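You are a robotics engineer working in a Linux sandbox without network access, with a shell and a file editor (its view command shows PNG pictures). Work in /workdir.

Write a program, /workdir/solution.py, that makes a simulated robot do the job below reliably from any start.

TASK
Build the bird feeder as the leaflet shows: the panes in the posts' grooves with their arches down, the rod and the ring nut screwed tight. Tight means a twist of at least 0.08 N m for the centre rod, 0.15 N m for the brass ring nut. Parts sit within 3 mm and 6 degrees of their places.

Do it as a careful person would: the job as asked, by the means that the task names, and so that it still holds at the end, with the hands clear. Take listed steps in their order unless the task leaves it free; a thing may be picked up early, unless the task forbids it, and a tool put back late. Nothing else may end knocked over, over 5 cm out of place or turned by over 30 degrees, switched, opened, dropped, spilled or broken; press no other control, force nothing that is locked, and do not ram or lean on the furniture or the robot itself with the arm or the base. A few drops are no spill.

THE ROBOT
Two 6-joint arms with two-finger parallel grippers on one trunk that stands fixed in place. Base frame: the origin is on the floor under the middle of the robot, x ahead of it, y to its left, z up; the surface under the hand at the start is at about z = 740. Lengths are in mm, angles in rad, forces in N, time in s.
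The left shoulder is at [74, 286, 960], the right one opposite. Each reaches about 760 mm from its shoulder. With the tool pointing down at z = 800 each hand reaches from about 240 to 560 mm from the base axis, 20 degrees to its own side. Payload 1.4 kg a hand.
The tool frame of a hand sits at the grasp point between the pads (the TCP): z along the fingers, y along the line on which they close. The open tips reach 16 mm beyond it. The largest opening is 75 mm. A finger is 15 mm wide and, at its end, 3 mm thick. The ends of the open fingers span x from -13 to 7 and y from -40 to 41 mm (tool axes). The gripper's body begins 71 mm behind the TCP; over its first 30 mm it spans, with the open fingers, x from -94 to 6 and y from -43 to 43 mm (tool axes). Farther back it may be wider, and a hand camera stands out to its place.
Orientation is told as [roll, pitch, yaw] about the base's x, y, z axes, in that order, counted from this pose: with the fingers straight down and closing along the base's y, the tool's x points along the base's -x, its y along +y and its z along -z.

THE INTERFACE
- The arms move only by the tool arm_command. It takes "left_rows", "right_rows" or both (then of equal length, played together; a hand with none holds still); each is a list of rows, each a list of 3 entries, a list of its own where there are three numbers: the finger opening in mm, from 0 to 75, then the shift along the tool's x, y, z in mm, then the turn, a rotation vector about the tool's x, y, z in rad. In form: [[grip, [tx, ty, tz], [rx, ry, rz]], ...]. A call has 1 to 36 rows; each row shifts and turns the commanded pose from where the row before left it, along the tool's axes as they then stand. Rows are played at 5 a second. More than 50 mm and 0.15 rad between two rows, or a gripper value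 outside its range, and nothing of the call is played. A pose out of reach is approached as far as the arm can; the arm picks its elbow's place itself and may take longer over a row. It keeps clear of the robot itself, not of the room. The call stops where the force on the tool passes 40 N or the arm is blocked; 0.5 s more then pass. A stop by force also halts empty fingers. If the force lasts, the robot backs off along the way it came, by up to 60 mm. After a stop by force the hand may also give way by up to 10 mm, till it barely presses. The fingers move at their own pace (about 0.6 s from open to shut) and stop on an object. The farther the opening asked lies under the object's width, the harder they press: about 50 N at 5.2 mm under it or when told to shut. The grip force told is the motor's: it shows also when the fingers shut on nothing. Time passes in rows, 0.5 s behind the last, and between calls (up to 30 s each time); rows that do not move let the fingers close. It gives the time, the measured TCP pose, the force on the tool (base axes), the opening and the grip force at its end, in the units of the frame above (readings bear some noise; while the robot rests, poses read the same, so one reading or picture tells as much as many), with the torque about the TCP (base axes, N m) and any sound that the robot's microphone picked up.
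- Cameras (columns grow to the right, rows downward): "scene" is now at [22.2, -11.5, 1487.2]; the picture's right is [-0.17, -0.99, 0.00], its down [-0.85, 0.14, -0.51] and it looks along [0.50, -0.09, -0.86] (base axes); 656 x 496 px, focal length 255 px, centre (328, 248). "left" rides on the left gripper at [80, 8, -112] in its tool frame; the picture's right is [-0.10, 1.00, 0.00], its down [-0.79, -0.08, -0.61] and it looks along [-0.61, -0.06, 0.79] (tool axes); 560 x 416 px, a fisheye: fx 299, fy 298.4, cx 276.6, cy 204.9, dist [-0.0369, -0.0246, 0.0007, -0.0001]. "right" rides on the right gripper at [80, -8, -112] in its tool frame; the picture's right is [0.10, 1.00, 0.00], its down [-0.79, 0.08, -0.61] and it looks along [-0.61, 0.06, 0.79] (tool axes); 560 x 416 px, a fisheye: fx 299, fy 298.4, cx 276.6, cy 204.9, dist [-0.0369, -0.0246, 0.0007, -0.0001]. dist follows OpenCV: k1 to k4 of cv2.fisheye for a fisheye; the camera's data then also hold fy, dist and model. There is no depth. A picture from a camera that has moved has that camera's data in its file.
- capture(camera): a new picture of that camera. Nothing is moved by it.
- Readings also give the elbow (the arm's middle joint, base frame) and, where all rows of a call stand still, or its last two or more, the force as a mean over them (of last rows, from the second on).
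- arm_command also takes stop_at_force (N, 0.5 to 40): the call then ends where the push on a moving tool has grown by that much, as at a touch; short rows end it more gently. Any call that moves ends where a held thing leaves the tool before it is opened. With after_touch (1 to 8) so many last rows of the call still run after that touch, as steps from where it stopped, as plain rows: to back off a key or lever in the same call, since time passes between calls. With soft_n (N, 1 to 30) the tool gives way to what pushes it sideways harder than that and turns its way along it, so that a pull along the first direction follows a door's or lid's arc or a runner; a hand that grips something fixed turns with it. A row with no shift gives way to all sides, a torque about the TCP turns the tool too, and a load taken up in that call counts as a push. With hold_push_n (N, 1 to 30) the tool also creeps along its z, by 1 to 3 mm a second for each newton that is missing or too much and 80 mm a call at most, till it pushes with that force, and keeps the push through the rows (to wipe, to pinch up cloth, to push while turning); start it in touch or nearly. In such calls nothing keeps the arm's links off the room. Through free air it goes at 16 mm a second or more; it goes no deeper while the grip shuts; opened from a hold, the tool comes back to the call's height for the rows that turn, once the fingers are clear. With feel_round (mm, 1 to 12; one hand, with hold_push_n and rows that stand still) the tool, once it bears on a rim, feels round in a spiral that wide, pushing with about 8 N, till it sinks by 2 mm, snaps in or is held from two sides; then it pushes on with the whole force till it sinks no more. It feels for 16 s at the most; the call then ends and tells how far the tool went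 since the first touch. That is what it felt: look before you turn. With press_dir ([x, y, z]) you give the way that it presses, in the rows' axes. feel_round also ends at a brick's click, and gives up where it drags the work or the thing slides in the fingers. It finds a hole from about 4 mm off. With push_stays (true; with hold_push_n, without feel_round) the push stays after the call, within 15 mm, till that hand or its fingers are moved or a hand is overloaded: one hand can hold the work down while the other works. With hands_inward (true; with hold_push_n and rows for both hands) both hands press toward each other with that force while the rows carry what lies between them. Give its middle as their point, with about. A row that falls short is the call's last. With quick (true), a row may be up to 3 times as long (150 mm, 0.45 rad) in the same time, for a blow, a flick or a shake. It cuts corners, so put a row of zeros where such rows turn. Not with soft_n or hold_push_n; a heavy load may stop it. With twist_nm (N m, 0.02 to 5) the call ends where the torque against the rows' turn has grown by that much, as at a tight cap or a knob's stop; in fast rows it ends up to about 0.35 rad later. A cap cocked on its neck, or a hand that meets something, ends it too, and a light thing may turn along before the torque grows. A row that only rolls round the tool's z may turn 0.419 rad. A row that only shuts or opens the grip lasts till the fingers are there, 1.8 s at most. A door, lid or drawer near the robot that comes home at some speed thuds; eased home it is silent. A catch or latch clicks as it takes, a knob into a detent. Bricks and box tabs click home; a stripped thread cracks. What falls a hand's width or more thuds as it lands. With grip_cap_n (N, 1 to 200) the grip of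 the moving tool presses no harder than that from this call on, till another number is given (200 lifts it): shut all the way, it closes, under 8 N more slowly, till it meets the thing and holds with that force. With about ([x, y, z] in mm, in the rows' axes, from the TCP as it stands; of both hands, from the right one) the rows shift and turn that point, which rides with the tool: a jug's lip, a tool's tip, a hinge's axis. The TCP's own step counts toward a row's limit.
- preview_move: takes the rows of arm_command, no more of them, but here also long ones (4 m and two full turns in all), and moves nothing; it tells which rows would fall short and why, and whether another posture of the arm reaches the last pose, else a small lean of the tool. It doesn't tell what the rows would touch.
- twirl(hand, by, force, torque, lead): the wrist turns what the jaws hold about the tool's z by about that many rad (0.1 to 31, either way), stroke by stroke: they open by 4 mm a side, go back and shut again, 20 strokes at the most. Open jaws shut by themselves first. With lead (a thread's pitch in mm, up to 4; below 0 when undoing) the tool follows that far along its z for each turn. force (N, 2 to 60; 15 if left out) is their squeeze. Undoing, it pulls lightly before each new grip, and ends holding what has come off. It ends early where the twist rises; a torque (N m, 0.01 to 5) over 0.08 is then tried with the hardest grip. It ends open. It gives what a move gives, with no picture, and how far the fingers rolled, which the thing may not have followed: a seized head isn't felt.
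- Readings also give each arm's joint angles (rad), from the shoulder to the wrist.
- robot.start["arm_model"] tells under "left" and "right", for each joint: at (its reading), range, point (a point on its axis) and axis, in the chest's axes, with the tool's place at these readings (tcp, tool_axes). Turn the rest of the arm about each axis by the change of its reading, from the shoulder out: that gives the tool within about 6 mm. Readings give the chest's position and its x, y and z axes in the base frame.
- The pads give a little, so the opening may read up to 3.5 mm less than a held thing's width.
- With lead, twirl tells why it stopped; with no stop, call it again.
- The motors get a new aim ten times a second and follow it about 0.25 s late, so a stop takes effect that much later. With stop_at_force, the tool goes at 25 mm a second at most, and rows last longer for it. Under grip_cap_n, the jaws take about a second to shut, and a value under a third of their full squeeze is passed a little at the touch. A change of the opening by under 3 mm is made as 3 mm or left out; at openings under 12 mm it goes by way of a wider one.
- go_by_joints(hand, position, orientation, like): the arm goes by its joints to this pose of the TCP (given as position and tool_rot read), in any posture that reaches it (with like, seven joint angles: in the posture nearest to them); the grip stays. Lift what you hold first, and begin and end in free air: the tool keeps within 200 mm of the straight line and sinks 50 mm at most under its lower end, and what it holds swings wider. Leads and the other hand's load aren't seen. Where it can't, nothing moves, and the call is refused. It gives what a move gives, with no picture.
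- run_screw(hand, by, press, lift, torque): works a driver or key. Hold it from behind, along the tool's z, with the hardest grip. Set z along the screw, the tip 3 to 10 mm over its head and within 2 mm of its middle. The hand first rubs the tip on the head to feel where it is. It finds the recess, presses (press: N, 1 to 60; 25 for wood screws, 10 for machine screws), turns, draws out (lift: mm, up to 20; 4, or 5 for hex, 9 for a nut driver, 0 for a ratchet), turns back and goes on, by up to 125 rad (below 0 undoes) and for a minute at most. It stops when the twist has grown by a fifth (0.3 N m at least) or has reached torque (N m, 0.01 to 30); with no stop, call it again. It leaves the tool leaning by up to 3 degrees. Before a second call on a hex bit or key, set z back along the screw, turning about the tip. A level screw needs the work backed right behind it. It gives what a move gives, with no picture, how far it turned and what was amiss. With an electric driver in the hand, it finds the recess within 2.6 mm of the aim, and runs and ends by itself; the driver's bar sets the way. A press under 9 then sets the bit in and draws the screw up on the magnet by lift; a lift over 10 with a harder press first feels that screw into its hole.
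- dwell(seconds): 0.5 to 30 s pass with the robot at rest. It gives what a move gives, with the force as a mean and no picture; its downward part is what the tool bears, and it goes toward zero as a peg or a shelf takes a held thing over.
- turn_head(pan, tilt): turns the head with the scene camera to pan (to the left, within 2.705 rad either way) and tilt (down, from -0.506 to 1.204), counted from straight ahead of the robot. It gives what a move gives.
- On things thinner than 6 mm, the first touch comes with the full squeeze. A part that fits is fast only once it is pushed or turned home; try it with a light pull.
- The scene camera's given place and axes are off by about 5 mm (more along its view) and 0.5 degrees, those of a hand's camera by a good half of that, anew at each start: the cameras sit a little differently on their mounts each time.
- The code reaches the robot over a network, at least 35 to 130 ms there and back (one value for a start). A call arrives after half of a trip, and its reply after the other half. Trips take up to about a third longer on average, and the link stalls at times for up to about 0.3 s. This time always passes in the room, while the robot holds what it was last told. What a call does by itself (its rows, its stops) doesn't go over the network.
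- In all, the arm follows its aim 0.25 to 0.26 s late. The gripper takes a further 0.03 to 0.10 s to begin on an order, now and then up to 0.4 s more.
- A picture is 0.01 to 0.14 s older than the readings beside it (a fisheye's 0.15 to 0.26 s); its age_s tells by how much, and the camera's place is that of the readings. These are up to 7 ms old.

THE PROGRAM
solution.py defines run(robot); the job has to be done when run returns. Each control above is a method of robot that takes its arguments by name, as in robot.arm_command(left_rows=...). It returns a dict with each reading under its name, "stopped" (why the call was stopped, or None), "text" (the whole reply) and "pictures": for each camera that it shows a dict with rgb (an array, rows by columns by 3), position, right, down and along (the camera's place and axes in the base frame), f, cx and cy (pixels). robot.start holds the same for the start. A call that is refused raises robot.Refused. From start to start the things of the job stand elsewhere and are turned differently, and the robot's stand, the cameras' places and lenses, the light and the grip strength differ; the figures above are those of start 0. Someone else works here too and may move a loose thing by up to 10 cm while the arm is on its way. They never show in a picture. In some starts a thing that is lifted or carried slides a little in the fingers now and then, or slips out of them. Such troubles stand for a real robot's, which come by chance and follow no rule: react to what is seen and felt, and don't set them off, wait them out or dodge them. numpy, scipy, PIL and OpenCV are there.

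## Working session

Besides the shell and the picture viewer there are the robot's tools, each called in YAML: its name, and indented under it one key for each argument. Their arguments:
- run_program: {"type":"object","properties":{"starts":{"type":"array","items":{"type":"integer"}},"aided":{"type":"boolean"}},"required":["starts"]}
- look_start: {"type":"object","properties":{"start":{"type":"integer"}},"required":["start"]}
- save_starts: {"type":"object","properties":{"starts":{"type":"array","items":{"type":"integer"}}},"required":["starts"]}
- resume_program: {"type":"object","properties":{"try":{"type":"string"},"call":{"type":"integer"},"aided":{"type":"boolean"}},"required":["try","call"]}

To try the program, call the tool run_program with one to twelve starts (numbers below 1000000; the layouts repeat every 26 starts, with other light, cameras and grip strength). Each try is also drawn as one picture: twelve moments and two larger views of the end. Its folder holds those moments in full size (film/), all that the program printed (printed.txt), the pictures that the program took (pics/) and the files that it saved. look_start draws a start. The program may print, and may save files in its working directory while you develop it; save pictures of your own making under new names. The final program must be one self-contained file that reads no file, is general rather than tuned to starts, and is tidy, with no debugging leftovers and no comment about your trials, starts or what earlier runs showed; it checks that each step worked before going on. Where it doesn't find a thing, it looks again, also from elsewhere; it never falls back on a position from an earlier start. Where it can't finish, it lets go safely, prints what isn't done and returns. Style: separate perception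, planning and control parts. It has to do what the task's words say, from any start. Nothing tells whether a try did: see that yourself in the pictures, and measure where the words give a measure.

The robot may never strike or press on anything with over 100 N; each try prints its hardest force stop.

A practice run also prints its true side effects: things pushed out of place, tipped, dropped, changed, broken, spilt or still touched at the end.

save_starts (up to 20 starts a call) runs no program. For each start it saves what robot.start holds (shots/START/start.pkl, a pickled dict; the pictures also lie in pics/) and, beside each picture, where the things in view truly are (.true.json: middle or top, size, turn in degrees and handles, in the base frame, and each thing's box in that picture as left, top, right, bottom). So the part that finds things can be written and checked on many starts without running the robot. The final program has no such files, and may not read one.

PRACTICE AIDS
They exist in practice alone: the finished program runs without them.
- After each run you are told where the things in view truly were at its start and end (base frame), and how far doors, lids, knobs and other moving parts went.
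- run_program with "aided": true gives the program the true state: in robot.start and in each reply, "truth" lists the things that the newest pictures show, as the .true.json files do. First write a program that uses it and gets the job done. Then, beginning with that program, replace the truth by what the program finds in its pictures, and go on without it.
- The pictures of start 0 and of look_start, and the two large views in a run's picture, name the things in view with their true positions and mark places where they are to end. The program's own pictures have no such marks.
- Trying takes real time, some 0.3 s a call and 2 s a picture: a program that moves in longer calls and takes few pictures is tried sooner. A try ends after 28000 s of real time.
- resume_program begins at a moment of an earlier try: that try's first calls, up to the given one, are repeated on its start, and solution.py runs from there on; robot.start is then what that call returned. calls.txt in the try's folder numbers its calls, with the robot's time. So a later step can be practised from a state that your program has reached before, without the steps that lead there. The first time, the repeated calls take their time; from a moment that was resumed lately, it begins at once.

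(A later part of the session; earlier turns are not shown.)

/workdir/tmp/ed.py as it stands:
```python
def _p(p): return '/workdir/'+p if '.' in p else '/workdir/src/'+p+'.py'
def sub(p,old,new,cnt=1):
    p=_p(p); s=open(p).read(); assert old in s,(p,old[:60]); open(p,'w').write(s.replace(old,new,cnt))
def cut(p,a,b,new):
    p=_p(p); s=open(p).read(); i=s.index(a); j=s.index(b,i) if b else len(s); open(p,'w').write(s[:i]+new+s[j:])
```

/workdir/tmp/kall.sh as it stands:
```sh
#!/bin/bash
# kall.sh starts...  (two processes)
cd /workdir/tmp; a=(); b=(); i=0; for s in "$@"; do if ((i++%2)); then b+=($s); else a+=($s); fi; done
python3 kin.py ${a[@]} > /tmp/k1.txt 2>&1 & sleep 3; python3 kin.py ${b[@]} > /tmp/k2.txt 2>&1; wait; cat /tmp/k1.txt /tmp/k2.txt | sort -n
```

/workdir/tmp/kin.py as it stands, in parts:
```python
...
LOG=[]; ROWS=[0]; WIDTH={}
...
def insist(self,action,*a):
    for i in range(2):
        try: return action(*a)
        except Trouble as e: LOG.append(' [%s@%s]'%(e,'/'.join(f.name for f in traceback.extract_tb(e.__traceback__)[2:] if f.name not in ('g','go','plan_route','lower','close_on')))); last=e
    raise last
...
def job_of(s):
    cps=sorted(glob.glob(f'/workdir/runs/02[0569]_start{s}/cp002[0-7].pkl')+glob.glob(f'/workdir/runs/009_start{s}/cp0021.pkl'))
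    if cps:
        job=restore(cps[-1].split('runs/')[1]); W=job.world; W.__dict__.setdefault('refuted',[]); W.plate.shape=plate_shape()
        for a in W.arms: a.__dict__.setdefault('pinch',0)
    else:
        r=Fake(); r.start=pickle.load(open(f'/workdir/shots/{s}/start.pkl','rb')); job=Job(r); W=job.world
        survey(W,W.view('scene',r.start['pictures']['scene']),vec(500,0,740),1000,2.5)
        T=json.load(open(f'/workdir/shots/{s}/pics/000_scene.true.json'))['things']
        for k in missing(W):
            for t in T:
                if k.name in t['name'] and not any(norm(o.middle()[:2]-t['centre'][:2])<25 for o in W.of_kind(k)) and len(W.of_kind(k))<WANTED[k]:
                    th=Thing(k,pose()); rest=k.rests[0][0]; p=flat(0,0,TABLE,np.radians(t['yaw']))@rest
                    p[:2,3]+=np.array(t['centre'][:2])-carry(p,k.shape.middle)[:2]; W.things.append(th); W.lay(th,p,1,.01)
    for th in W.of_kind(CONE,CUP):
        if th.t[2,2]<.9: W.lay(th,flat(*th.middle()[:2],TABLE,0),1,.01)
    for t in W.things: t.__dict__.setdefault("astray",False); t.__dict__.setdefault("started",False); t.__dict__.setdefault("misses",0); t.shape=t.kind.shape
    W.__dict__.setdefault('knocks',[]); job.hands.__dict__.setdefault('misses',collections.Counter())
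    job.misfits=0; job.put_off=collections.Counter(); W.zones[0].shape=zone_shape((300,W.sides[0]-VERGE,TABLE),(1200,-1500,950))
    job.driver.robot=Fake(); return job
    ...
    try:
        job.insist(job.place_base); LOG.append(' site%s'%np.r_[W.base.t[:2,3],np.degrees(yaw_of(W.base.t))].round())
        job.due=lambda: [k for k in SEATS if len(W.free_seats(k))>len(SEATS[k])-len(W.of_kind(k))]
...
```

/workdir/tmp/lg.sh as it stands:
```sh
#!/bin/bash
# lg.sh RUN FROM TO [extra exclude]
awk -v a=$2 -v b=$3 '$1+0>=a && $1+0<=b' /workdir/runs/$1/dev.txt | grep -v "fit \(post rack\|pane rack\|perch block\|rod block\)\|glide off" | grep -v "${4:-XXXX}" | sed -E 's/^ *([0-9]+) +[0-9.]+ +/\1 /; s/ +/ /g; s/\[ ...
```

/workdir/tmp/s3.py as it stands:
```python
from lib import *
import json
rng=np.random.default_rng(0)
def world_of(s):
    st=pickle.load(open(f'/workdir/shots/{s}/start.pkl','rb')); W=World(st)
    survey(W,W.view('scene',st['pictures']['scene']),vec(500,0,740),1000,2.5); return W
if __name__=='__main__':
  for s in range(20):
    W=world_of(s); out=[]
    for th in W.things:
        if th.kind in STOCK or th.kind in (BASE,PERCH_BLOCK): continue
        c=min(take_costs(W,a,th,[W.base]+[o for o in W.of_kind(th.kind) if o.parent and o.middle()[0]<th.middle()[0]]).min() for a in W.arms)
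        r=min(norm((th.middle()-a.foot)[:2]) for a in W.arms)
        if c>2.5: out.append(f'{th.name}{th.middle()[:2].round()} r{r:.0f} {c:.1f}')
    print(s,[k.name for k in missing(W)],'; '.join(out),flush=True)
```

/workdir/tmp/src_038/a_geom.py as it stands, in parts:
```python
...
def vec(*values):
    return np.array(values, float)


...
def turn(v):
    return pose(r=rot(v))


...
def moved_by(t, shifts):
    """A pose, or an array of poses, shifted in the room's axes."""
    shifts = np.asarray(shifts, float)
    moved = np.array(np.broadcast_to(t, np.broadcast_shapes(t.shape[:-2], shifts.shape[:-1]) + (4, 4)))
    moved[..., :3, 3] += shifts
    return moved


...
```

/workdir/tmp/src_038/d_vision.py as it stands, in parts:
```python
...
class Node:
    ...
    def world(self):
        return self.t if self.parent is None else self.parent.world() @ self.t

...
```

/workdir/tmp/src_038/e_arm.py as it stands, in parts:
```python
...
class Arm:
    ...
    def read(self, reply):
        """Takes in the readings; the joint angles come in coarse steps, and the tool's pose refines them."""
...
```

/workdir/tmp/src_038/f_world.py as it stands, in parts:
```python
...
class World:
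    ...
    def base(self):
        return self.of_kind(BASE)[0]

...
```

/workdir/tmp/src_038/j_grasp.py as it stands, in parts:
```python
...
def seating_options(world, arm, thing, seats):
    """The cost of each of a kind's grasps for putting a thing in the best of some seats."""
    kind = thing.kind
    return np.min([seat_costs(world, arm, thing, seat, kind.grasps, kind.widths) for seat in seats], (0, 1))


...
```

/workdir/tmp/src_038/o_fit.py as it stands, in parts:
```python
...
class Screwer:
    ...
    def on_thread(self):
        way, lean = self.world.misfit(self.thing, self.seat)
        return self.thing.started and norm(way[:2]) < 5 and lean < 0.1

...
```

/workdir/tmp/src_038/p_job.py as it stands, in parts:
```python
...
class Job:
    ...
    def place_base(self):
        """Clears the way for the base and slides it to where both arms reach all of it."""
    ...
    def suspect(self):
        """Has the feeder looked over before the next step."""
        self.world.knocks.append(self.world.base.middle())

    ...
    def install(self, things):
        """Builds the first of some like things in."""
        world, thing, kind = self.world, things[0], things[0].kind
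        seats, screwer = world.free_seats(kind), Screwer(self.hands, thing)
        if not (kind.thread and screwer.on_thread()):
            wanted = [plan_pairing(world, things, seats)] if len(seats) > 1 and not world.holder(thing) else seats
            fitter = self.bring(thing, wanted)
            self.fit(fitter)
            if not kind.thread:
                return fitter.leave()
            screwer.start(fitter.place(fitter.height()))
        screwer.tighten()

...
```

```bash
cd /workdir/tmp; python3 - <<'E'
s=open('kin.py').read()
s=s.replace("cps=sorted(glob.glob(f'/workdir/runs/02[0569]_start{s}/cp002[0-7].pkl')+","cps=sorted(glob.glob(f'/workdir/runs/02[0569]_start{s}/cp002[0-7].pkl')+glob.glob(f'/workdir/runs/03[248]_start{s}/cp002[0-7].pkl')+")
s=s.replace("job.insist(job.place_base); LOG","job.insist(job.place_base); J=eval(os.environ.get('JIT','0,0,0')); W.base.t=moved_by(W.base.t@turn(Z*J[2]),vec(J[0],J[1],0)); LOG")
open('kin.py','w').write(s)
E
export OMP_NUM_THREADS=1; (JIT="-7,0,0.04" ./kall.sh 20 58 22 24 1 3 6 8 13 60 21 23 25 56 > k4.txt 2>&1 &) ; ./lg.sh 038_start58 205 335 "fit " | head -120
```

```text
206 fit+ cup L n78 sh0.43/0.42 su1 d[0.3 0.8 0.8][15 -32 -0]
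208 fit+ cup R n41 sh0.55/0.61 su0 d[-2.8 0.8 0.9][21 71 3]
208 -> None h 39.6 err[-1.58 2.09][21 57 5] bias[0 0 0]
208 descend 27.50
209 -> None h 22.6 err[-0.7 2.92][5 9 4] bias[0.4 -1 0 ]
209 align 12.50 [0 0]
212 fit+ cup L n78 sh0.50/0.50 su1 d[2.8 -0.2 -0.5][-3 -71 -3]
213 fit+ cup R n39 sh0.67/0.67 su0 d[1.5 -0.4 -0 ][-20 -71 -3]
215 fit+ cup L n75 sh0.53/0.53 su1 d[-0.4 -0.7 0.7][-19 -15 -4]
216 -> None h 11.1 err[-0.72 0.62][6 26 2] bias[0.1 -0.5 0.8]
216 check_hold
216 SHOWN cup 0.7
216 probe 10.00
219 -> True h 2.8 err[-0.1 0.6][6 28 5] bias[0.1 -0.5 0.8]
219 descend 0.00
220 -> None h -1.8 err[-0.18 0.51][6 29 6] bias[0.2 -0.8 0.8]
221 leave
221 let_go left 35.80
222 grip (43.80) left tcp[396.7 -0.3 784.5] gap43.8 F 0.0 M -0.01 -0.04 spring -0.0
225 -> None h -1.0 err[-0.35 -0.8 ][-1 -7 0] bias[0.2 -0.8 0.8]
225 CHECKPOINT cup
225 advance
225 install (cup)
225 bring cup ([82 0 15])
225 find cup left
228 take left[-1 0 34]z[0.19 -0.05 -0.98] cup
228 close_on left[-1 0 34]z[0.19 -0.05 -0.98] cup
233 grip (0,20.00) left tcp[543.5 260 771.8] gap34.5 F 16.2 M 0.0 -0.07 spring -0.0
235 fit+ cup L n77 sh0.57/0.56 su2 d[-1.4 0.2 3.5][-3 -70 -4]
235 approach
237 fit+ cup L n74 sh0.61/0.63 su4 d[6.5 -2.2 -8.5][-33 -36 2]
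237 -> None h 32.3 err[5.98 -3.52][-33 -38 4] bias[0 0 0]
237 descend 27.50
238 -> None h 26.3 err[-2 0.46][3 4 -3] bias[1 -0.3 0 ]
238 align 12.50 [0 0]
240 fit+ cup L n75 sh0.49/0.50 su0 d[-0.6 0.1 0.2][-3 9 4]
240 -> None h 12.0 err[0.3 0.62][-1 9 -0] bias[1 -0.3 0 ]
240 check_hold
240 SHOWN cup 0.61
240 probe 10.00
243 -> True h 5.0 err[-0.29 0.18][2 -1 -5] bias[1 -0.3 0 ]
243 descend 0.00
244 stir 4.67 1.00
246 -> False h 4.4 err[-0.17 0.11][1 1 -3] bias[1 -0.3 0 ]
246 stir 4.67 1.80
248 -> False h 4.4 err[0.24 0.37][4 -0 -3] bias[1 -0.3 0 ]
248 stir 4.67 2.60
250 -> False h 4.3 err[0.8 0.58][-2 3 -2] bias[1 -0.3 0 ]
250 TROUBLE the cup sticks on its way down
251 SAY Trying again: the cup sticks on its way down
251 advance
251 install (cup)
251 bring cup ([82 0 15])
251 hand_over left [0.38 0.72 1.31 -0.44 0.52 0.57] right[-1 -3 -0]z[0.1 0.38 0.92]
252 close_on right[-1 -3 -0]z[0.1 0.38 0.92] cup
257 grip (0,20.00) right tcp[534.8 -100.8 1055.6] gap34.8 F 16.7 M -0.04 0.09 spring -0.0
257 let_go left 35.50
258 grip (43.50) left tcp[534 -60.4 1056.6] gap43.5 F 0.0 M -0.04 -0.04 spring 0.01
260 hand_over right [0.15 0.46 1.64 0.59 0.62 -0.97] left[-3 -1 33]z[0.38 0.1 -0.92]
262 close_on left[-3 -1 33]z[0.38 0.1 -0.92] cup
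267 grip (0,20.00) left tcp[486.2 -84.5 915.4] gap34.5 F 16.2 M 0.01 -0.17 spring -0.03
267 let_go right 35.80
268 grip (43.80) right tcp[482.6 -120 927.9] gap43.8 F 0.0 M 0.09 -0.01 spring -0.07
270 fit+ cup L n64 sh0.40/0.39 su0 d[-0.7 -0.3 1.9][-24 40 3]
270 hand_over left [0.63 0.69 1.83 -1.03 0.75 -0.16] right[-0 1 -1]z[0.05 -0.19 0.98]
272 close_on right[-0 1 -1]z[0.05 -0.19 0.98] cup
277 grip (0,20.00) right tcp[454.6 -161.2 973.1] gap34.8 F 16.0 M 0.02 0.07 spring 0.03
277 let_go left 35.50
278 grip (43.50) left tcp[455.4 -131 960.2] gap43.5 F 0.0 M -0.07 -0.02 spring -0.02
280 hand_over right [0 -0.02 2.07 0.07 0.58 0.99] left[-3 0 33]z[0.39 -0 -0.92]
282 close_on left[-3 0 33]z[0.39 -0 -0.92] cup
287 grip (0,20.00) left tcp[438.9 -105.3 1050.9] gap35.4 F 16.0 M 0.06 0.09 spring -0.01
287 let_go right 35.80
288 grip (43.80) right tcp[426.2 -136.2 1060.6] gap43.8 F 0.0 M -0.01 0.03 spring 0.01
290 fit+ cup L n68 sh0.41/0.41 su2 d[0 -0.2 6.8][-19 54 6]
290 hand_over left [0.08 0.32 2.02 0.1 0.26 -0.94] right[0 1 -1]z[-0.05 -0.19 0.98]
292 close_on right[0 1 -1]z[-0.05 -0.19 0.98] cup
297 grip (0,20.00) right tcp[446.6 81.5 949.2] gap34.8 F 16.2 M 0.02 0.1 spring 0.08
297 let_go left 36.40
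298 grip (44.40) left tcp[443.5 117.5 945.8] gap44.4 F 0.1 M -0.12 -0.02 spring 0.02
300 hand_over right [-0.08 0.37 1.63 1.08 0.45 0.19] left[-3 1 33]z[0.38 -0.1 -0.92]
302 close_on left[-3 1 33]z[0.38 -0.1 -0.92] cup
307 grip (0,20.00) left tcp[400.5 -138.2 999 ] gap34.8 F 16.2 M -0.01 0.04 spring -0.08
307 let_go right 35.80
308 grip (43.80) right tcp[403.8 -169.7 1010.1] gap43.8 F 0.0 M -0.05 0.01 spring -0.0
310 fit+ cup L n69 sh0.19/0.19 su7 d[1.6 1.3 4.5][6 44 22]
310 TROUBLE no way to the seat for the cup
310 SAY Trying again: no way to the seat for the cup
310 advance
310 install (cup)
310 bring cup ([82 0 15])
310 approach
316 -> None h 42.7 err[-1.23 2.98][11 61 5] bias[0 0 0]
316 descend 27.50
317 -> None h 23.8 err[-0.34 -3.86][-8 8 -5] bias[0.2 1 0 ]
317 align 12.50 [0 0]
321 rival cup 7 [0.04 -0.1 -0.57 0 -0.01 -0 ]
321 fit+ cup R n62 sh0.69/0.69 su0 d[1.8 -0.2 -0.4][-9 -53 1]
321 -> None h 11.7 err[-0.93 0.18][9 1 -4] bias[0.3 2.9 2.9]
321 check_hold
321 SHOWN cup 0.8
321 probe 10.00
324 -> True h 2.5 err[-1.87 -0.12][-2 1 5] bias[0.3 2.9 2.9]
324 descend 0.00
325 -> None h 0.6 err[-0.83 0.07][1 -1 2] bias[0.8 2.9 2.9]
326 leave
326 let_go left 35.50
327 grip (43.50) left tcp[240.1 7.1 781.7] gap43.5 F 0.1 M -0.02 0.0 spring -0.02
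330 -> None h -0.9 err[0.36 -0.66][-5 4 0] bias[0.8 2.9 2.9]
330 CHECKPOINT cup
330 advance
330 install (post,post,post,post)
330 bring post ([-45 45 25])
330 take right[0 2 86]z[0 -0 -1] post
331 close_on right[0 2 86]z[0 -0 -1] post
```

```bash
cd /workdir/tmp; grep -n "SAY" ../runs/038_start56/dev.txt ../runs/038_start57/dev.txt ../runs/038_start25/dev.txt| cut -c1-150; grep -c hand_over ../runs/038_start*/dev.txt | cut -d_ -f2 | tr '\n' ' '
```

```text
../runs/038_start56/dev.txt:32:  24   68.2  SAY Trying again: the frame wasn't seen in front of the fingers
../runs/038_start56/dev.txt:1929: 869 1737.1  SAY Trying again: the left arm stopped: stopped in row 1 (right hand): the held thing left the tool; the
../runs/038_start56/dev.txt:2027: 911 1855.4  SAY Trying again: the fingers shut to 0 mm on the nut
../runs/038_start56/dev.txt:2326:1179 2377.1  SAY calls 1179 sim 2377 wait 7059 cpu 144
../runs/038_start57/dev.txt:278: 198  450.0  SAY Trying again: the cone sticks on its way down
../runs/038_start57/dev.txt:2286:1033 1972.7  SAY calls 1033 sim 1973 wait 6181 cpu 113
../runs/038_start25/dev.txt:646: 348  710.9  SAY Trying again: the right arm stopped: out of reach
../runs/038_start25/dev.txt:1656: 677 1332.3  SAY Trying again: the perch wasn't seen in front of the fingers
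../runs/038_start25/dev.txt:2124: 913 1833.2  SAY calls 913 sim 1833 wait 5246 cpu 110
start20/dev.txt:41 start21/dev.txt:5 start22/dev.txt:6 start23/dev.txt:5 start24/dev.txt:3 start25/dev.txt:3 start53/dev.txt:5 start56/dev.txt:6 start57/dev.txt:4 start58/dev.txt:41 start60/dev.txt:4 start61/dev.txt:5 
```

```bash
cd /workdir/tmp; ./lg.sh 038_start56 850 960 "fit \|^[0-9]* grip (0,200.00) right tcp\[33" | head -100; echo; ./lg.sh 038_start25 335 356 "fit " | head -40
```

```text
854 grip (0,200.00) left tcp[636.7 380.5 763.5] gap24.1 F 60.3 M 0.0 0.0 spring -0.01
857 hand_over left [0.27 0.67 1.53 -0.11 0.79 0.86] right[-11 11 22]z[0.72 -0.7 0 ]
858 close_on right[-11 11 22]z[0.72 -0.7 0 ] nut
863 grip (0,200.00) right tcp[537.7 -3.3 953 ] gap42.8 F 60.0 M 0.02 0.08 spring -0.0
863 let_go left 25.10
864 grip (33.10) left tcp[552.4 17.2 960.2] gap33.2 F 0.2 M -0.1 0.01 spring 0.01
866 hand_over right [0.37 0.55 1.93 -0.72 1 1.04] left[8 -0 18]z[-0.84 0 -0.54]
868 close_on left[8 -0 18]z[-0.84 0 -0.54] nut
869 TROUBLE the left arm stopped: stopped in row 1 (right hand): the held thing left the tool; the commanded pose is now
869 SAY Trying again: the left arm stopped: stopped in row 1 (right hand): the held thing left the tool; the commanded p
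869 advance
869 find nut
870 track_down nut
874 LIKELY nut 2 shots share 0.74 merit 111 lead 49 [636 48 753] [-0.2 0.98 -0.02]
880 LIKELY nut 5 shots share 0.81 merit 302 lead 216 [636 48 753] [0.18 -0.98 -0.01]
880 review
880 inspect (perch,perch,perch,perch,cup,cup)
891 fit+ base R n73 sh0.65/0.64 su1 d[0.3 -0.5 -0.7][0 -0 3]
893 INSPECT -> ()
893 install (nut)
893 bring nut ([0 0 200])
893 track_down nut
898 LIKELY nut 2 shots share 0.69 merit 110 lead 24 [636 47 753] [-0.16 0.99 -0.01]
904 fit+ base L n45 sh0.59/0.65 su0 d[1.4 -1.8 -0.2][-0 -0 3]
904 LIKELY nut 5 shots share 0.73 merit 268 lead 74 [636 48 754] [-0.16 0.99 -0.02]
904 take left[-10 12 22]z[0.84 -0.54 0 ] nut
904 close_on left[-10 12 22]z[0.84 -0.54 0 ] nut
909 grip (0,200.00) left tcp[628 45.5 764.6] gap0.0 F 46.2 M 0.0 0.01 spring 0.03
909 let_go left 44.00
910 grip (52.00) left tcp[627.6 45.9 764 ] gap52.1 F 0.1 M 0.01 0.01 spring -0.0
911 TROUBLE the fingers shut to 0 mm on the nut
911 SAY Trying again: the fingers shut to 0 mm on the nut
911 advance
911 install (nut)
911 bring nut ([0 0 200])
911 find nut left
915 track_down nut
919 LIKELY nut 2 shots share 0.70 merit 94 lead 69 [659 40 755] [0.58 -0.82 -0.03]
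925 LIKELY nut 5 shots share 0.71 merit 207 lead 170 [659 39 754] [0.5 -0.87 -0.02]
925 find nut
925 track_down nut
929 LIKELY nut 2 shots share 0.67 merit 89 lead 72 [659 38 753] [-0.47 0.88 -0.03]
935 LIKELY nut 5 shots share 0.73 merit 232 lead 62 [659 39 754] [-0.47 0.88 -0.02]
935 draw left nut [644.3 46.2 781.4] [-121.24 70 0 ]
936 grip (0,20.00) left tcp[602.9 118.3 876.5] gap0.0 F 31.4 M 0.01 -0.01 spring 0.07
943 find nut
943 track_down nut
947 LIKELY nut 2 shots share 0.73 merit 95 lead 68 [659 43 752] [0.15 0.99 -0.02]
953 LIKELY nut 5 shots share 0.69 merit 205 lead 209 [658 42 754] [0.17 0.99 0 ]
953 take left[-8 13 22]z[0.72 -0.7 0 ] nut
953 close_on left[-8 13 22]z[0.72 -0.7 0 ] nut
958 grip (0,200.00) left tcp[649.5 40.3 765.8] gap42.8 F 59.8 M 0.03 0.02 spring 0.04

335 -> None h 43.0 err[-1.91 0.42][8 10 -7] bias[0 0 0]
335 descend 27.50
336 -> None h 24.2 err[0.87 0.7 ][5 -1 0] bias[-0.5 -0.4 0 ]
336 align 12.50 [0 0]
342 -> None h 12.8 err[-0.45 -0.29][-2 0 -1] bias[0.2 0 -4.4]
342 check_hold
342 SHOWN post 0.82
342 probe 10.00
343 -> False h 12.0 err[-0.32 -0.21][-3 1 -1] bias[0.2 0 -4.4]
343 stir 10.00 1.00
346 -> True h 6.1 err[-0.75 1.06][-6 1 -25] bias[0.2 0 -4.4]
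346 descend 0.00
347 TROUBLE the right arm stopped: out of reach
348 SAY Trying again: the right arm stopped: out of reach
348 advance
348 install (post)
348 bring post ([45 -45 25])
348 approach
351 fit+ post R n86 sh0.79/0.78 su0 d[0.1 -0.3 0.6][-27 -2 3]
353 -> None h 43.8 err[-1.49 0.41][-16 6 5] bias[0 0 0]
353 descend 27.50
354 -> None h 26.2 err[2.25 0.13][5 -2 7] bias[-1 -0.1 0 ]
354 align 12.50 [0 0]
```

```bash
cd /workdir; cat src/n_skills.py; cat tmp/k4.txt /tmp/k1.txt /tmp/k2.txt | cut -c1-250
```

```text
# ======================================================================================================================
# Control: looking, taking and putting down
# ======================================================================================================================

def posture_for(arm, tool):
    q, margin = arm.inverse(tool)
    if margin < 0:
        raise Trouble("out of the %s arm's reach" % arm.name)
    return q


def backed_off(arm, tool):
    """A pose drawn back along the tool's z, as far as the arm's reach allows."""
    tools = np.array([tool @ shift(0, 0, -back) for back in np.linspace(0, BACK_OFF, 8)])
    within = np.r_[True, arm.inverse(tools[1:])[1] > 0.01, False]
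    return tools[within.argmin() - 1]


def dipped(tool, gap):
    """A pose in which fingertips that come near the table all but touch it, and so get under a low thing's middle."""
    height = min(carry(tool @ shift(0, side * gap / 2, 0), FINGERTIP)[:, 2].min() for side in SIDES) - TABLE
    return moved_by(tool, -np.clip(height - 1, 0, 2.5) * Z) if height < 5.5 else tool


class Hands:
    """The skills that move things about."""

    PRESS, GENTLE_SQUEEZE = 4.0, 12.0

    def __init__(self, robot):
        self.world = World(robot.start)
        self.driver = Driver(robot, self.world)
        self.rng = np.random.default_rng(0)

    def park(self, arm, heading=1.0):
        goal = folded(arm, heading * arm.side)
        if arm.q[0] > goal[0] + 0.05 or np.abs(arm.q - goal)[1:].max() > 0.05:
            self.driver.go(arm, goal)

    def make_room(self, arm):
        """Parks the other arm; if this one bars its way, it goes first."""
        try:
            self.park(self.world.other(arm))
        except Trouble:
            self.park(arm)
            self.park(self.world.other(arm))

    def ready(self, arm, opening):
        """Sets the opening that an empty hand is to go on with, away from anything that its fingers might catch."""
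        if room_for(self.world, arm).clearance(arm, np.tile(arm.q, (6, 1)), np.linspace(arm.gap, opening, 6)).min() < 8:
            self.park(arm)
        self.driver.grips[arm] = min(opening, 75.0)

    def glance(self, arm):
        """A picture of a hand's camera, and the holders and the base that it shows; they correct the arm's errors."""
        view = self.driver.look(arm.name)
        return view, self.world.take_bearings(view, arm)

    def look_at(self, arm, point, distance, ignoring=(), wish=None, also=()):
        self.driver.go(arm, plan_look(self.world, arm, point, distance, self.rng, wish, ignoring, also))
        return self.glance(arm)

    def look_round(self, arm, thing, distances, steep=False, above=0.0):
        """Looks at a thing, or at what stands on it, from one side after another; yields each view and its marks."""
        sights, ignoring = [], [other for other in self.world.things if other.hangs_on(thing)] + [thing.parent]

        def wish(postures, sight):
            return travel(postures, arm.q) / 1500 + 0.5 * sight[:, 2] + 4 * steep * np.maximum(sight[:, 2] + 0.65, 0) + sum(
                2 * np.exp(-2 * ((sight - before) ** 2).sum(1)) for before in sights)

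        self.make_room(arm)
        for distance in distances:
            aim = thing.middle() + above * Z
            view, marks = self.look_at(arm, aim, distance, ignoring, wish)
            sights.append(unit(aim - view.eye()))
            yield view, marks

    def overviews(self):
        """Yields views of the table from one place after another, each with the middle, reach and grain to search."""
        world = self.world
        for heading, pans in ((1.6, (0.0,)), (0.5, (0.5, -0.5)), (2.3, (0.0,))):
            for arm in world.arms:
                self.park(arm, heading)
            for pan in pans:
                self.driver.turn_head(pan, 1.05)
                yield self.driver.look("scene"), vec(500, 0, TABLE), 1000, 2.5
        for x, y in itertools.product((300, 620), np.linspace(world.sides[0] + 130, world.sides[1] - 130, 5)):
            point = vec(x, y, TABLE)
            with contextlib.suppress(Trouble):
                self.make_room(nearer_arm(world, point))
                yield self.look_at(nearer_arm(world, point), point, 330, world.things)[0], point, 260, 2.0

    def search(self, kinds):
        """Looks over the table till nothing of some kinds is missing; tells whether that came about."""
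        for overview in self.overviews():
            survey(self.world, *overview)
            if not set(kinds) & set(missing(self.world)):
                return True
        return False

    def track_down(self, thing):
        """Looks for a thing that may lie anyhow from more and more sides, till its pose is plain; tells if it was found."""
        world, shots, lead = self.world, [], None
        for distances in ((290, 250), (210, 170, 140), (120, 120, 120)):
            with contextlib.suppress(Trouble):
                distances = np.add(distances, 0.7 * thing.shape.radius)
                for view, _ in self.look_round(nearer_arm(world, thing.middle()), thing, distances, True):
                    shots.append(Shot(world, view, thing))
            lead = recover(world, shots, thing, self.rng) if shots else None
            if len(shots) > 3 and lead is not None and lead > 20:
                break
        return lead is not None

    def find(self, thing, arm=None):
        """Makes sure where a thing is; one that isn't there any more is forgotten."""
        world, size = self.world, thing.shape.radius
        arm = arm or nearer_arm(world, thing.middle())
        for view, marks in self.look_round(arm, thing, () if thing.astray else (160 + size, 220 + size, 260 + size)):
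            if thing in marks or (thing.parent and world.measure(view, thing)) or rediscover(world, view, thing):
                return
        if thing.kind is not BASE:
            if self.track_down(thing):
                return
            world.forget(thing)
        raise Trouble("the %s isn't where it was" % thing.name)

    def inspect(self, things):
        """Looks at the feeder from all round, and gives those of some things that didn't show in their places."""
        shares = {thing: [] for thing in things}
        for arm in self.world.arms:
            with contextlib.suppress(Trouble):
                for view, _ in self.look_round(arm, self.world.base, (270, 270, 270), above=70):
                    self.world.check_posts(view)
                    for thing in things:
                        seen = self.world.try_fit(view, thing)
                        shares[thing] += [seen.share * (seen.surprise < 40)] * (seen.count > 25)
        return [thing for thing in things if max(shares[thing], default=1) < 0.5]

    def close_on(self, hold, thing):
        """Brings a hand to a thing, with a last look from close by, and shuts it."""
        world, driver, arm = self.world, self.driver, hold.arm
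        self.ready(arm, hold.width + TAKE_GAP)
        driver.go(arm, posture_for(arm, hold.tool(thing, BACK_OFF)))
        view, marks = self.glance(arm)
        least = max(0.45 - 0.12 * thing.misses, 0.2)
        if thing not in marks and not world.measure(view, thing, least) and not world.holder(thing):
            self.distrust(thing)
            raise Trouble("the %s wasn't seen in front of the fingers" % thing.name)
        try:
            driver.glide_freely(arm, hold.tool(thing, 0.6 * BACK_OFF))
            tool = hold.tool(thing)
            driver.glide(arm, moved_by(tool, -hold.press * Z) if hold.press else dipped(tool, driver.grips[arm]), 8)
            driver.grip(arm, 0, thing.kind.squeeze)
            if not -5 < arm.gap - hold.width < (10 if hold.rough else 3) or arm.gap < 0.8:
                raise Trouble("the fingers shut to %.0f mm on the %s" % (arm.gap, thing.name))
        except Trouble:
            self.distrust(thing)
            self.let_go(arm, max(hold.width, arm.gap))
            raise

    def distrust(self, thing):
        """Takes in that a thing was missed; a part that is missed again and again may lie anyhow."""
        self.world.estimate.doubt(thing, (5, 5, 5, 0.03, 0.03, 0.03))
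        thing.misses += 1
        often = thing.misses % 3 == 0 if self.world.holder(thing) else thing.misses > 1
        thing.astray |= often and thing.kind in SEATS

    def let_go(self, arm, width, gap=LEAVE_GAP):
        self.driver.grip(arm, width + gap)
        self.driver.glide(arm, backed_off(arm, arm.tool.world()))

    def check_held(self, arm):
        """Measures how the thing sits in a hand."""
        view, _ = self.glance(arm)
        return self.world.measure_held(view, arm.held)

    def pull_out(self, hold, foot, high):
        """Pulls what a hand holds up from where its foot stands, swaying it if need be; else it is left there.

        One that can't turn square to the pads there would jam, unless it is squeezed gently and held plumb.
        """
        driver, arm = self.driver, hold.arm
        thing, low, askew = arm.held, arm.tool.world(), bool(hold.lean or arm.gap > hold.width - 0.3)
        outward = low[:3, 1] * (1, 1, 0) * np.sign(low[:2, 1] @ (foot - arm.foot)[:2])
        plumb, risen = askew * np.clip((foot - low[:3, 3]) @ outward + 1, -6, 6), 0.0
        if askew:
            driver.grip(arm, 0, self.GENTLE_SQUEEZE)
        for sway, pull in ((plumb, 0), (plumb + 2.5, 2), (plumb - 2.5, 4)):
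            with contextlib.suppress(Trouble):
                if sway:
                    driver.glide(arm, moved_by(low, sway * outward + risen * Z), 4)
                driver.glide(arm, moved_by(high, sway * outward), 8, pull * Z)
            if not arm.held:
                raise Trouble("the %s slipped out of the fingers" % thing.name)
            risen = (arm.tool.world() - low)[2, 3]
            if risen > thing.depth + 1:
                return driver.grip(arm, 0, thing.kind.squeeze) if askew else None
        with contextlib.suppress(Trouble):
            driver.glide(arm, low, 8)
        thing.misses += 1
        self.release(arm, thing.world(), True)
        raise Trouble("the %s is stuck" % thing.name)

    def take(self, hold, thing):
        arm = hold.arm
        self.make_room(arm)
        self.close_on(hold, thing)
        foot, high = thing.world()[:3, 3], moved_by(arm.tool.world(), (thing.depth + LIFT) * Z)
        self.world.grasped(hold, thing)
        if thing.depth > 15:
            self.pull_out(hold, foot, high)
        self.driver.glide_freely(arm, high, 8)
        self.check_held(arm)

    def set_upright(self, post, hold, upright):
        """Swings a tipped post back onto its shoulder."""
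        world, arm = self.world, hold.arm
        self.make_room(arm)
        self.close_on(hold, post)
        try:
            self.driver.glide(arm, moved_by(upright, -Z) @ relative(arm.tool, post), 5)
        finally:
            world.stand(post, world.base, post.seat, TENON)
            self.let_go(arm, arm.gap + 1)

    def hand_over(self, giver, posture, hold):
        thing, width = giver.held, giver.gap + 1
        self.make_room(giver)
        self.driver.go(giver, posture)
        self.close_on(hold, thing)
        giver.held = None
        self.world.grasped(hold, thing)
        self.let_go(giver, width)
        self.check_held(hold.arm)

    def put_down(self, arm, t):
        thing = arm.held
        self.make_room(arm)
        self.driver.go(arm, posture_for(arm, moved_by(t, 25 * Z) @ inv(thing.t)))
        self.driver.glide(arm, moved_by(t, -1.5 * Z) @ inv(thing.t), 6)
        self.release(arm, t, thing.kind.apart(t, thing.kind.settled(t))[1] > 0.1)

    def release(self, arm, t, astray):
        """Leaves what a hand holds at a pose; astray tells that it may not stay so."""
        thing, arm.held = arm.held, None
        self.world.lay(thing, t, 2.5, 0.05)
        thing.astray |= astray
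        self.let_go(arm, arm.gap + 1, 14)

    def draw(self, arm, thing, start, way):
        """Draws a thing over the table: with the part that an arm holds, or with its fingertips, which press down."""
        world, driver, before = self.world, self.driver, thing.middle()
        push, sink = (0 * Z, 0 * Z) if arm.held else (-self.PRESS * Z, -TIPS_OVER * Z)
        self.make_room(arm)
        if not arm.held:
            self.ready(arm, 0)
            driver.grip(arm, 0, 20.0)
        driver.go(arm, posture_for(arm, moved_by(start, 30 * Z)))
        world.measure(self.glance(arm)[0], thing)
        start = moved_by(start, (thing.middle() - before) * (1, 1, 0) + sink)
        driver.glide_freely(arm, moved_by(start, 10 * Z), 8)
        try:
            driver.glide(arm, start, 6)
            driver.glide(arm, start, 6, push / 2)
            driver.glide(arm, moved_by(start, way), 8, push)
        finally:
            world.lay(thing, moved_by(thing.world(), 0.8 * way), 25.0, 0.5)
            thing.astray = True
        driver.glide(arm, moved_by(arm.tool.world(), 45 * Z - 5 * unit(way)), 8)

    def drag(self, hold, way):
        """Slides the base through some poses; the soft arm is led on by as much as it lags."""
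        world, driver, arm, base = self.world, self.driver, hold.arm, self.world.base
        self.make_room(arm)
        self.close_on(hold, base)
        grasp = relative(arm.tool, base)
        postures = arm.inverse(way @ grasp)[0]
        try:
            driver.follow(arm, postures, 8)
            for _ in range(5):
                lag = offset(arm.tool.world() @ inv(grasp), way[-1])
                aim = driver.aims[arm] + 0.8 * (postures[-1] - arm.q)
                if (norm(lag[:2]) < 3 and abs(lag[5]) < 0.02) or arm.room(aim) < 0 or np.abs(aim - arm.q).max() > 0.3:
                    break
                driver.play(arm, np.linspace(driver.aims[arm], aim, 5)[1:])
        finally:
            t = arm.tool.world() @ inv(grasp)
            world.lay(base, flat(*t[:2, 3], TABLE, yaw_of(t)), 4.0, 0.05)
        driver.play(arm, np.linspace(driver.aims[arm], arm.q, 4)[1:])
        self.let_go(arm, hold.width)
```

```bash
cd /workdir/tmp; sleep 200; cat /tmp/k1.txt /tmp/k2.txt | cut -c1-250; cat ../src/f_world.py
```

```text
20 OK   drag site[ 329.  105. -178.] rodR coneL cupL cupL postR postR postR postR> paneR paneR paneR paneR>> framL percL rakev percL> percR percL percR>(blind) roofL washL nutL> | sim 1166 cpu 35
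22 OK   percRv drag site[329.   0.   2.] rodR coneR cupL cupR postR postR postR postR paneR paneR paneR paneR framL percR> percR percR>(blind) percR> roofL draw washR nutL> | sim 1106 cpu 40
1 OK   percRv drag site[329. 105.   2.] rodR coneR cupL cupL postR postR postR> postR paneR paneR paneR paneR framL percR percR> percL>(blind) percL>(blind) roofL washL nutL | sim 1099 cpu 39
6 OK   framLv percRv drag site[ 329.   -0. -178.] rodR coneR cupL(blind) cupL postR postR postR postR paneR paneR paneR paneR framL percR> percR> percR>(blind) percR roofL washL nutL | sim 1096 cpu 43
13 OK   percRv drag site[ 329.    5. -178.] rodR coneR cupL cupL postR postR postR postR paneR paneR paneR paneR framR percR percR> percR>(blind) percR> roofL washL nutL | sim 1081 cpu 38
58 OK   framLv percRv drag site[ 329.    5. -178.] rodR coneR cupL cupL postR postR postR postR paneR paneR paneR paneR framL percR> percR> percR>(blind) percR roofL washL nutL> | sim 1121 cpu 42
24 OK   percRv drag site[329.   5.   2.] rodR coneR cupL cupL postR postR postR postR paneR paneR paneR paneR framL percR> percR(blind) percR> percR(blind) roofL washL nutL> | sim 1058 cpu 37
3 OK   framLv cupLv drag site[329.  -0.   2.] rodR coneR cupL cupL postR postR postR postR paneR paneR paneR paneR framL percR> draw percL> percR> percR roofL washL nutL> | sim 1143 cpu 46
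8 OK   framLv drag site[329.   0.   2.] rodR coneR cupL cupL postR postR(blind) postR postR> paneR paneR paneR paneR framL percR> percR(blind) percR(blind) percR>(blind) roofL washL nutL> | sim 1062 cpu 37
60 OK   framLv drag site[329.  -0.   2.] rodR coneR cupL cupL postR postR(blind) postR postR> paneR paneR paneR paneR framL percR> percR percR(blind) percR> roofL washL nutL> | sim 1094 cpu 37


class Thing(Node):
    """A part or a holder. It has to be lifted by depth to come free; seat is its place once it is built in.

    One that is astray may lie in any pose; one that is started has been turned onto its thread. misses counts how
    often the fingers have failed on it.
    """

    def __init__(self, kind, t, parent=None, depth=0.0):
        super().__init__(t, parent, kind.shape, kind.name)
        self.kind, self.depth, self.seat, self.astray, self.started, self.misses = kind, depth, None, False, False, 0

    def middle(self):
        return carry(self.world(), self.shape.middle)


class World:
    """The robot and the things as far as they are known, and how pictures improve on that."""

    SLACK = vec(0.15, 0.15, 0.15, 0.001, 0.001, 0.001)
    PLAY = vec(0.6, 0.6, 0.6, 0.0025, 0.0025, 0.0025)
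    SLIP = vec(7, 0.3, 7, 0.02, 0.2, 0.02)
    NUDGE = vec(4, 4, 0.5, 0, 0, 0.03)
    ASTRAY = vec(10, 10, 10, 0.04, 0.04, 0.04)
    TIPPINGS = np.array([pose()] + [turned_by(pose(), 0.23 * quarter[:3, 1], 7.85 * quarter[:3, 0]) for quarter in QUARTERS])

    def __init__(self, start):
        self.estimate, self.things, self.zones, self.sides = Estimate(), [], [], None
        self.refuted, self.knocks = [], []
        self.left, self.right = self.arms = [Arm(name, start) for name in ("left", "right")]
        self.plate = Node(pose(), None, plate_shape(), "plate")
        self.head = Node(camera_pose(start["pictures"]["scene"]))
        self.head_camera = Node(pose(), self.head)
        self.estimate.doubt(self.head_camera, (5, 5, 8, 0.009, 0.009, 0.009))
        for arm in self.arms:
            self.doubt_links(arm)
            self.estimate.doubt(arm.tool, self.PLAY)
            self.estimate.doubt(arm.camera, (2.2, 2.2, 2.2, 0.004, 0.004, 0.004))
            view = self.view(arm.name, start["pictures"][arm.name])
            for finger in arm.fingers:
                self.measure(view, finger)

    def doubt_links(self, arm, share=1.0):
        for i, (link, axis) in enumerate(zip(arm.links, arm.axes)):
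            turns = (0.003 if i else 0.013) + 0.03 * np.abs(axis)
            self.estimate.doubt(link, share * np.r_[(0.5, 0.5, 0.5) if i else (6, 4, 2), turns])

    def read(self, reply):
        for arm in self.arms:
            before = arm.q
            arm.read(reply)
            moved = np.abs(arm.q - before).max()
            if moved > 0.003:
                self.estimate.fade(arm.tool, arm.nominal[6], 0.85 * math.exp(-moved / 0.4), self.PLAY)
            if arm.held and arm.gap < 0.45 * arm.pinch:
                self.lose(arm.held)

    def view(self, name, picture):
        if name == "scene":
            self.head.t = camera_pose(picture)
            return View(picture, self.head_camera)
        return View(picture, (self.left if name == "left" else self.right).camera)

    def other(self, arm):
        return self.left if arm is self.right else self.right

    def holder(self, thing):
        return next((arm for arm in self.arms if arm.held is thing), None)

    def of_kind(self, *kinds):
        return [thing for thing in self.things if thing.kind in kinds]

    @property
    def base(self):
        return self.of_kind(BASE)[0]

    def lay(self, thing, t, spread, twist):
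        """Takes a thing to lie at pose t, give or take a level shift and a turn round the upright."""
        thing.t, thing.parent, thing.depth = t, None, 0.0
        level = pose(thing.shape.middle, t[:3, :3].T)
        self.estimate.doubt(thing, (spread, spread, 0.1, 0.001, 0.001, twist), True, level)
        if t[2, 2] < 0.9:
            self.estimate.doubt(thing, (0.3, 0.3, 0.3, 0.03, 0.01, 0.03), axes=pose(thing.shape.middle))

    def lose(self, thing):
        """Takes a thing to have fallen straight down till it met something."""
        for arm in self.arms:
            arm.held = None if arm.held is thing else arm.held
        falls = moved_by(thing.world(), np.outer(np.arange(0, thing.middle()[2] - TABLE + 8, 4), -Z))
        gaps = still_room(self, [thing]).gaps_over_table(thing.shape, falls)
        self.lay(thing, falls[np.argmax(gaps < -2)], 40.0, 1.0)
        thing.astray = True
        self.knocks.append(thing.middle())

    def forget(self, thing):
        self.things.remove(thing)
        self.refuted.append((thing.kind, thing.middle()))

    def stand(self, thing, holder, t, depth, lean=0.02):
        """Takes a thing to stand in a holder, with some play; a post stands upright on its shoulder."""
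        thing.t, thing.parent, thing.depth = t, holder, depth
        lean, twist = (0.002, 0.06) if thing.kind is POST and holder.kind is BASE else (lean, 0.03)
        self.estimate.doubt(thing, (0.7, 0.7, 0.4, lean, lean, twist), True)

    def grasped(self, hold, thing):
        """Takes in that a hand has shut on a thing: the pads have centred it and turned it square to them."""
        self.estimate.rehang(thing, hold.arm.tool)
        slip = offset(hold.grasp, inv(thing.t)) * (1, 0, 1, 0, 1, 0)
        thing.t = inv(hold.grasp @ step(slip))
        self.estimate.doubt(thing, (1.2, 0.6, 1.2, 0.02, 0.04, 0.03), True, inv(thing.t))
        hold.arm.held, hold.arm.pinch, thing.started = thing, min(hold.arm.gap, hold.width), False

    def free_seats(self, kind):
        return [seat for seat in SEATS[kind] if not any(thing.seat is seat for thing in self.things)]

    def unseat(self, thing):
        """Takes in that a thing is out of its seat; what it held or has to pass has to be built in anew, too."""
        seat, thing.seat = thing.seat, None
        for other in self.of_kind(*{POST: (PANE, FRAME), PANE: (FRAME,)}.get(thing.kind, ())):
            if other.seat is not None and norm((other.seat - seat)[:2, 3]) < 70:
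                other.seat = None

    def misfit(self, thing, seat):
        """How far the middle of a thing is from where it belongs in a seat, and how far it leans."""
        t = inv(seat) @ relative(thing, self.base)
        return carry(t, thing.shape.middle) - thing.shape.middle, angle_between(t[:3, 2], Z)

    def sits(self, thing, seat):
        way, lean = self.misfit(thing, seat)
        return norm(way) < 2.7 and lean < 0.09 and thing.kind.apart(self.base.world() @ seat, thing.world())[1] < 0.3

    def stays(self, thing):
        """Whether a thing that was built in sits in its seat or, if it is a post, at least stands in its hole."""
        t = inv(thing.seat) @ relative(thing, self.base)
        return self.sits(thing, thing.seat) or (thing.kind is POST and norm(t[:3, 3]) < 5 and 0.9 < t[2, 2] < 0.99)

    def tipped(self):
        """The posts that lean in their holes."""
        return [post for post in self.of_kind(POST) if post.seat is not None and self.misfit(post, post.seat)[1] > 0.12]

    def unsure(self, node, reference=None):
        """How far a node may be from where it is thought to be."""
        return math.sqrt(np.linalg.eigvalsh(self.estimate.spread(node, reference)[:3, :3])[-1])

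    def solids(self):
        return self.things + [self.plate] + self.left.body + self.right.body

    def blinds(self):
        """All that may hide a thing from a camera."""
        return [node for node in self.solids() if node.name != "camera"]

    def try_fit(self, view, thing, extra=0.0, start=None):
        """Fits a thing in a view, within what is known of it and an extra covariance: gives a Sighting.

        With start, a pose at which it already lies on its edges, there is no wide search.
        """
        others = self.blinds()
        before = self.estimate.spread(thing, view.node) + np.diag(self.SLACK ** 2) + extra
        belief = Belief(thing, before)
        reach, twist = pixel_doubt(view, thing, before)
        if start is not None:
            thing.t, reach = start, 0
        elif reach > 4:
            turns = np.linspace(-twist, twist, 2 * int(twist / 0.03) + 1) if twist > 0.03 else (0.0,)
            slide_into_place(view, thing, belief, others, min(round(reach), 36), turns)
        trace = fit(view, thing, belief, others, (7, 5, 3, 2) if reach > 8 else (4, 3, 2))
        shares, t, change = (trace.share(), trace.fair_share()), thing.t, offset(belief.mean, thing.t)
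        thing.t = belief.mean
        return Sighting(len(trace.points), *shares, change @ belief.weight @ change, reach, t,
                        (thing, view.node, before, change, belief.covariance))

    def rival(self, view, thing, poses):
        """Which of some other poses of a thing suits a view best: by how much better than its own, and as fitted."""
        t, sightings = thing.t, []
        for each in [t, *poses]:
            thing.t = each
            sightings.append(self.try_fit(view, thing, np.diag(self.SLACK ** 2) * 20, each))
        thing.t = t
        best = max(sightings[1:], key=worth)
        return (worth(best) - worth(sightings[0])) * (best.share > 0.5), best.t

    def measure(self, view, thing, least=0.5, wider=None, axes=None, start=None):
        """Improves the estimate by a thing's edges in a view; tells whether the thing was seen.

        With wider, a spread along and round its axes or those of a pose in its frame, it may have moved unnoticed.
        """
        seen = self.try_fit(view, thing, start=start)
        if wider is not None and seen.count > 20 and (seen.fair < 0.65 or seen.surprise > 20):
            root = (np.eye(6) if axes is None else adjoint(axes)) * wider
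            moved = self.try_fit(view, thing, root @ root.T)
            better = moved.fair > seen.fair + (-0.03 if seen.surprise > 20 else 0.2)
            if better and moved.count >= 25 and moved.share > max(least, 0.5) and moved.surprise < 30:
                self.estimate.doubt(thing, wider, axes=axes)
                seen = moved
        if seen.share < least or seen.surprise > 40:
            return False
        self.estimate.learn(*seen.result)
        return True

    def measure_held(self, view, thing):
        """Measures a thing that may have turned in the fingers, or slid down between them."""
        if self.try_fit(view, thing).fair < 0.72:
            down = unit(thing.parent.world()[2, :3] * (-1, 0, -1))
            gain, t = self.rival(view, thing, moved_by(thing.t, np.outer(range(3, 22, 3), down)))
            if gain > (16 if thing.kind is ROD else 12):
                thing.t = t
                self.estimate.doubt(thing, 0.3 * self.SLIP, axes=inv(t))
        return self.measure(view, thing, 0.4, self.SLIP, inv(thing.t))

    def check_posts(self, view):
        """Takes in if a view shows that a post has tipped over its shoulder's edge, as far as its hole lets it."""
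        for post in self.of_kind(POST):
            if post.seat is not None and post.parent is self.base and self.try_fit(view, post).share < 0.55:
                gain, t = self.rival(view, post, post.seat @ self.TIPPINGS)
                if gain > 45:
                    self.stand(post, self.base, t, TENON)
                    self.estimate.doubt(post, (0, 0, 0, 0.02, 0.02, 0))

    def take_bearings(self, view, arm):
        """Corrects an arm's errors by the firm things that its camera shows; gives those."""
        marks = self.of_kind(BASE)
        if marks and not self.measure(view, marks[0], wider=self.NUDGE):
            seen = self.try_fit(view, marks[0], np.diag(self.ASTRAY ** 2))
            if seen.count > 150 and seen.share > 0.75:
                self.doubt_links(arm, 0.5)
                self.estimate.doubt(marks[0], self.NUDGE)
            if seen.count <= 150 or seen.share <= 0.75 or not self.measure(view, marks[0]):
                marks = []
        marks += [thing for thing in self.of_kind(FRAME, ROOF) if thing.seat is not None and self.measure(view, thing, 0.6)]
        for holder in sorted(self.of_kind(PERCH_BLOCK, *STOCK), key=lambda thing: -len(thing.shape.edges)):
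            seen = self.try_fit(view, holder)
            plain = seen.share > 0.6 if seen.reach < 8 else seen.share > 0.8 and (seen.count > 90 or marks)
            if plain and seen.surprise < 25:
                self.estimate.learn(*seen.result)
                marks.append(holder)
        return marks


Sighting = collections.namedtuple("Sighting", "count share fair surprise reach t result")


def worth(sighting):
    """How much a fit speaks for a pose, counted in edge points."""
    return 50 * sighting.fair + sighting.share * (sighting.count + 6) - sighting.count / 2


def pixel_doubt(view, thing, covariance):
    """How far, in pixels, a thing may show from where it is expected, and how far turned."""
    t, middle = thing.world(), thing.shape.middle
    sight = carry(inv(t), view.eye()) - middle
    moves = adjoint(pose(-middle))
    covariance = moves @ covariance @ moves.T
    across = np.eye(3) - np.outer(unit(sight), unit(sight))
    slide = math.sqrt(np.linalg.eigvalsh(across @ covariance[:3, :3] @ across)[-1])
    twist = math.sqrt(unit(sight) @ covariance[3:, 3:] @ unit(sight))
    return 3 * slide * view.focal[0] / norm(sight), min(3 * twist, 0.3)
```

```bash
cd /workdir/tmp; cat /tmp/k1.txt /tmp/k2.txt | cut -c1-250 | tail -n +6 | grep -v "^58\|^24\|^3 \|^8 \|^60"; cat > e54.py <<'E'
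from ed import *
sub('p_job','''        if not (kind.thread and screwer.on_thread()):
''','''        if not (kind.thread and screwer.on_thread()):
            if all(np.isinf(seating_options(world, arm, thing, seats)).all() for arm in world.arms):
                self.place_base()
                self.suspect()
''')
E
while pgrep -f kin.py >/dev/null; do sleep 5; done; cat k4.txt | cut -c1-30 | tr '\n' ' '; python3 e54.py; export OMP_NUM_THREADS=1; JIT="-20,0,0.04" ./kall.sh 20 58 | cut -c1-300
```

```text
1 OK   percRv drag site[329. 1 3 OK   framLv cupLv drag site[ 6 OK   framLv percRv drag site 8 OK   framLv drag site[329.   13 OK   percRv drag site[ 329. 20 OK   drag site[ 329.  105.  21 OK   drag site[329.  80.  9 22 OK   percRv drag site[329.  23 OK   percRv drag site[329.  24 OK   percRv drag site[329.  25 OK   percRv cupLv drag site 56 OK   framLv percRv drag sit 58 OK   framLv percRv drag sit 60 OK   framLv drag site[329.  20 OK   drag site[ 316.  105. -178.] rodR coneR cupL cupL postR postR postR postR> paneR paneR paneR paneR>> framL percL rakev percL> percL> percL drag percR>(blind) roofL washL nutL> | sim 1227 cpu 40
58 OK   framLv percRv drag site[ 316.    5. -178.] rodR coneR cupL cupL postR postR postR postR paneR paneR paneR paneR framL percR> percR> percR> drag percR>(blind) roofL washL nutL> | sim 1151 cpu 41
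```

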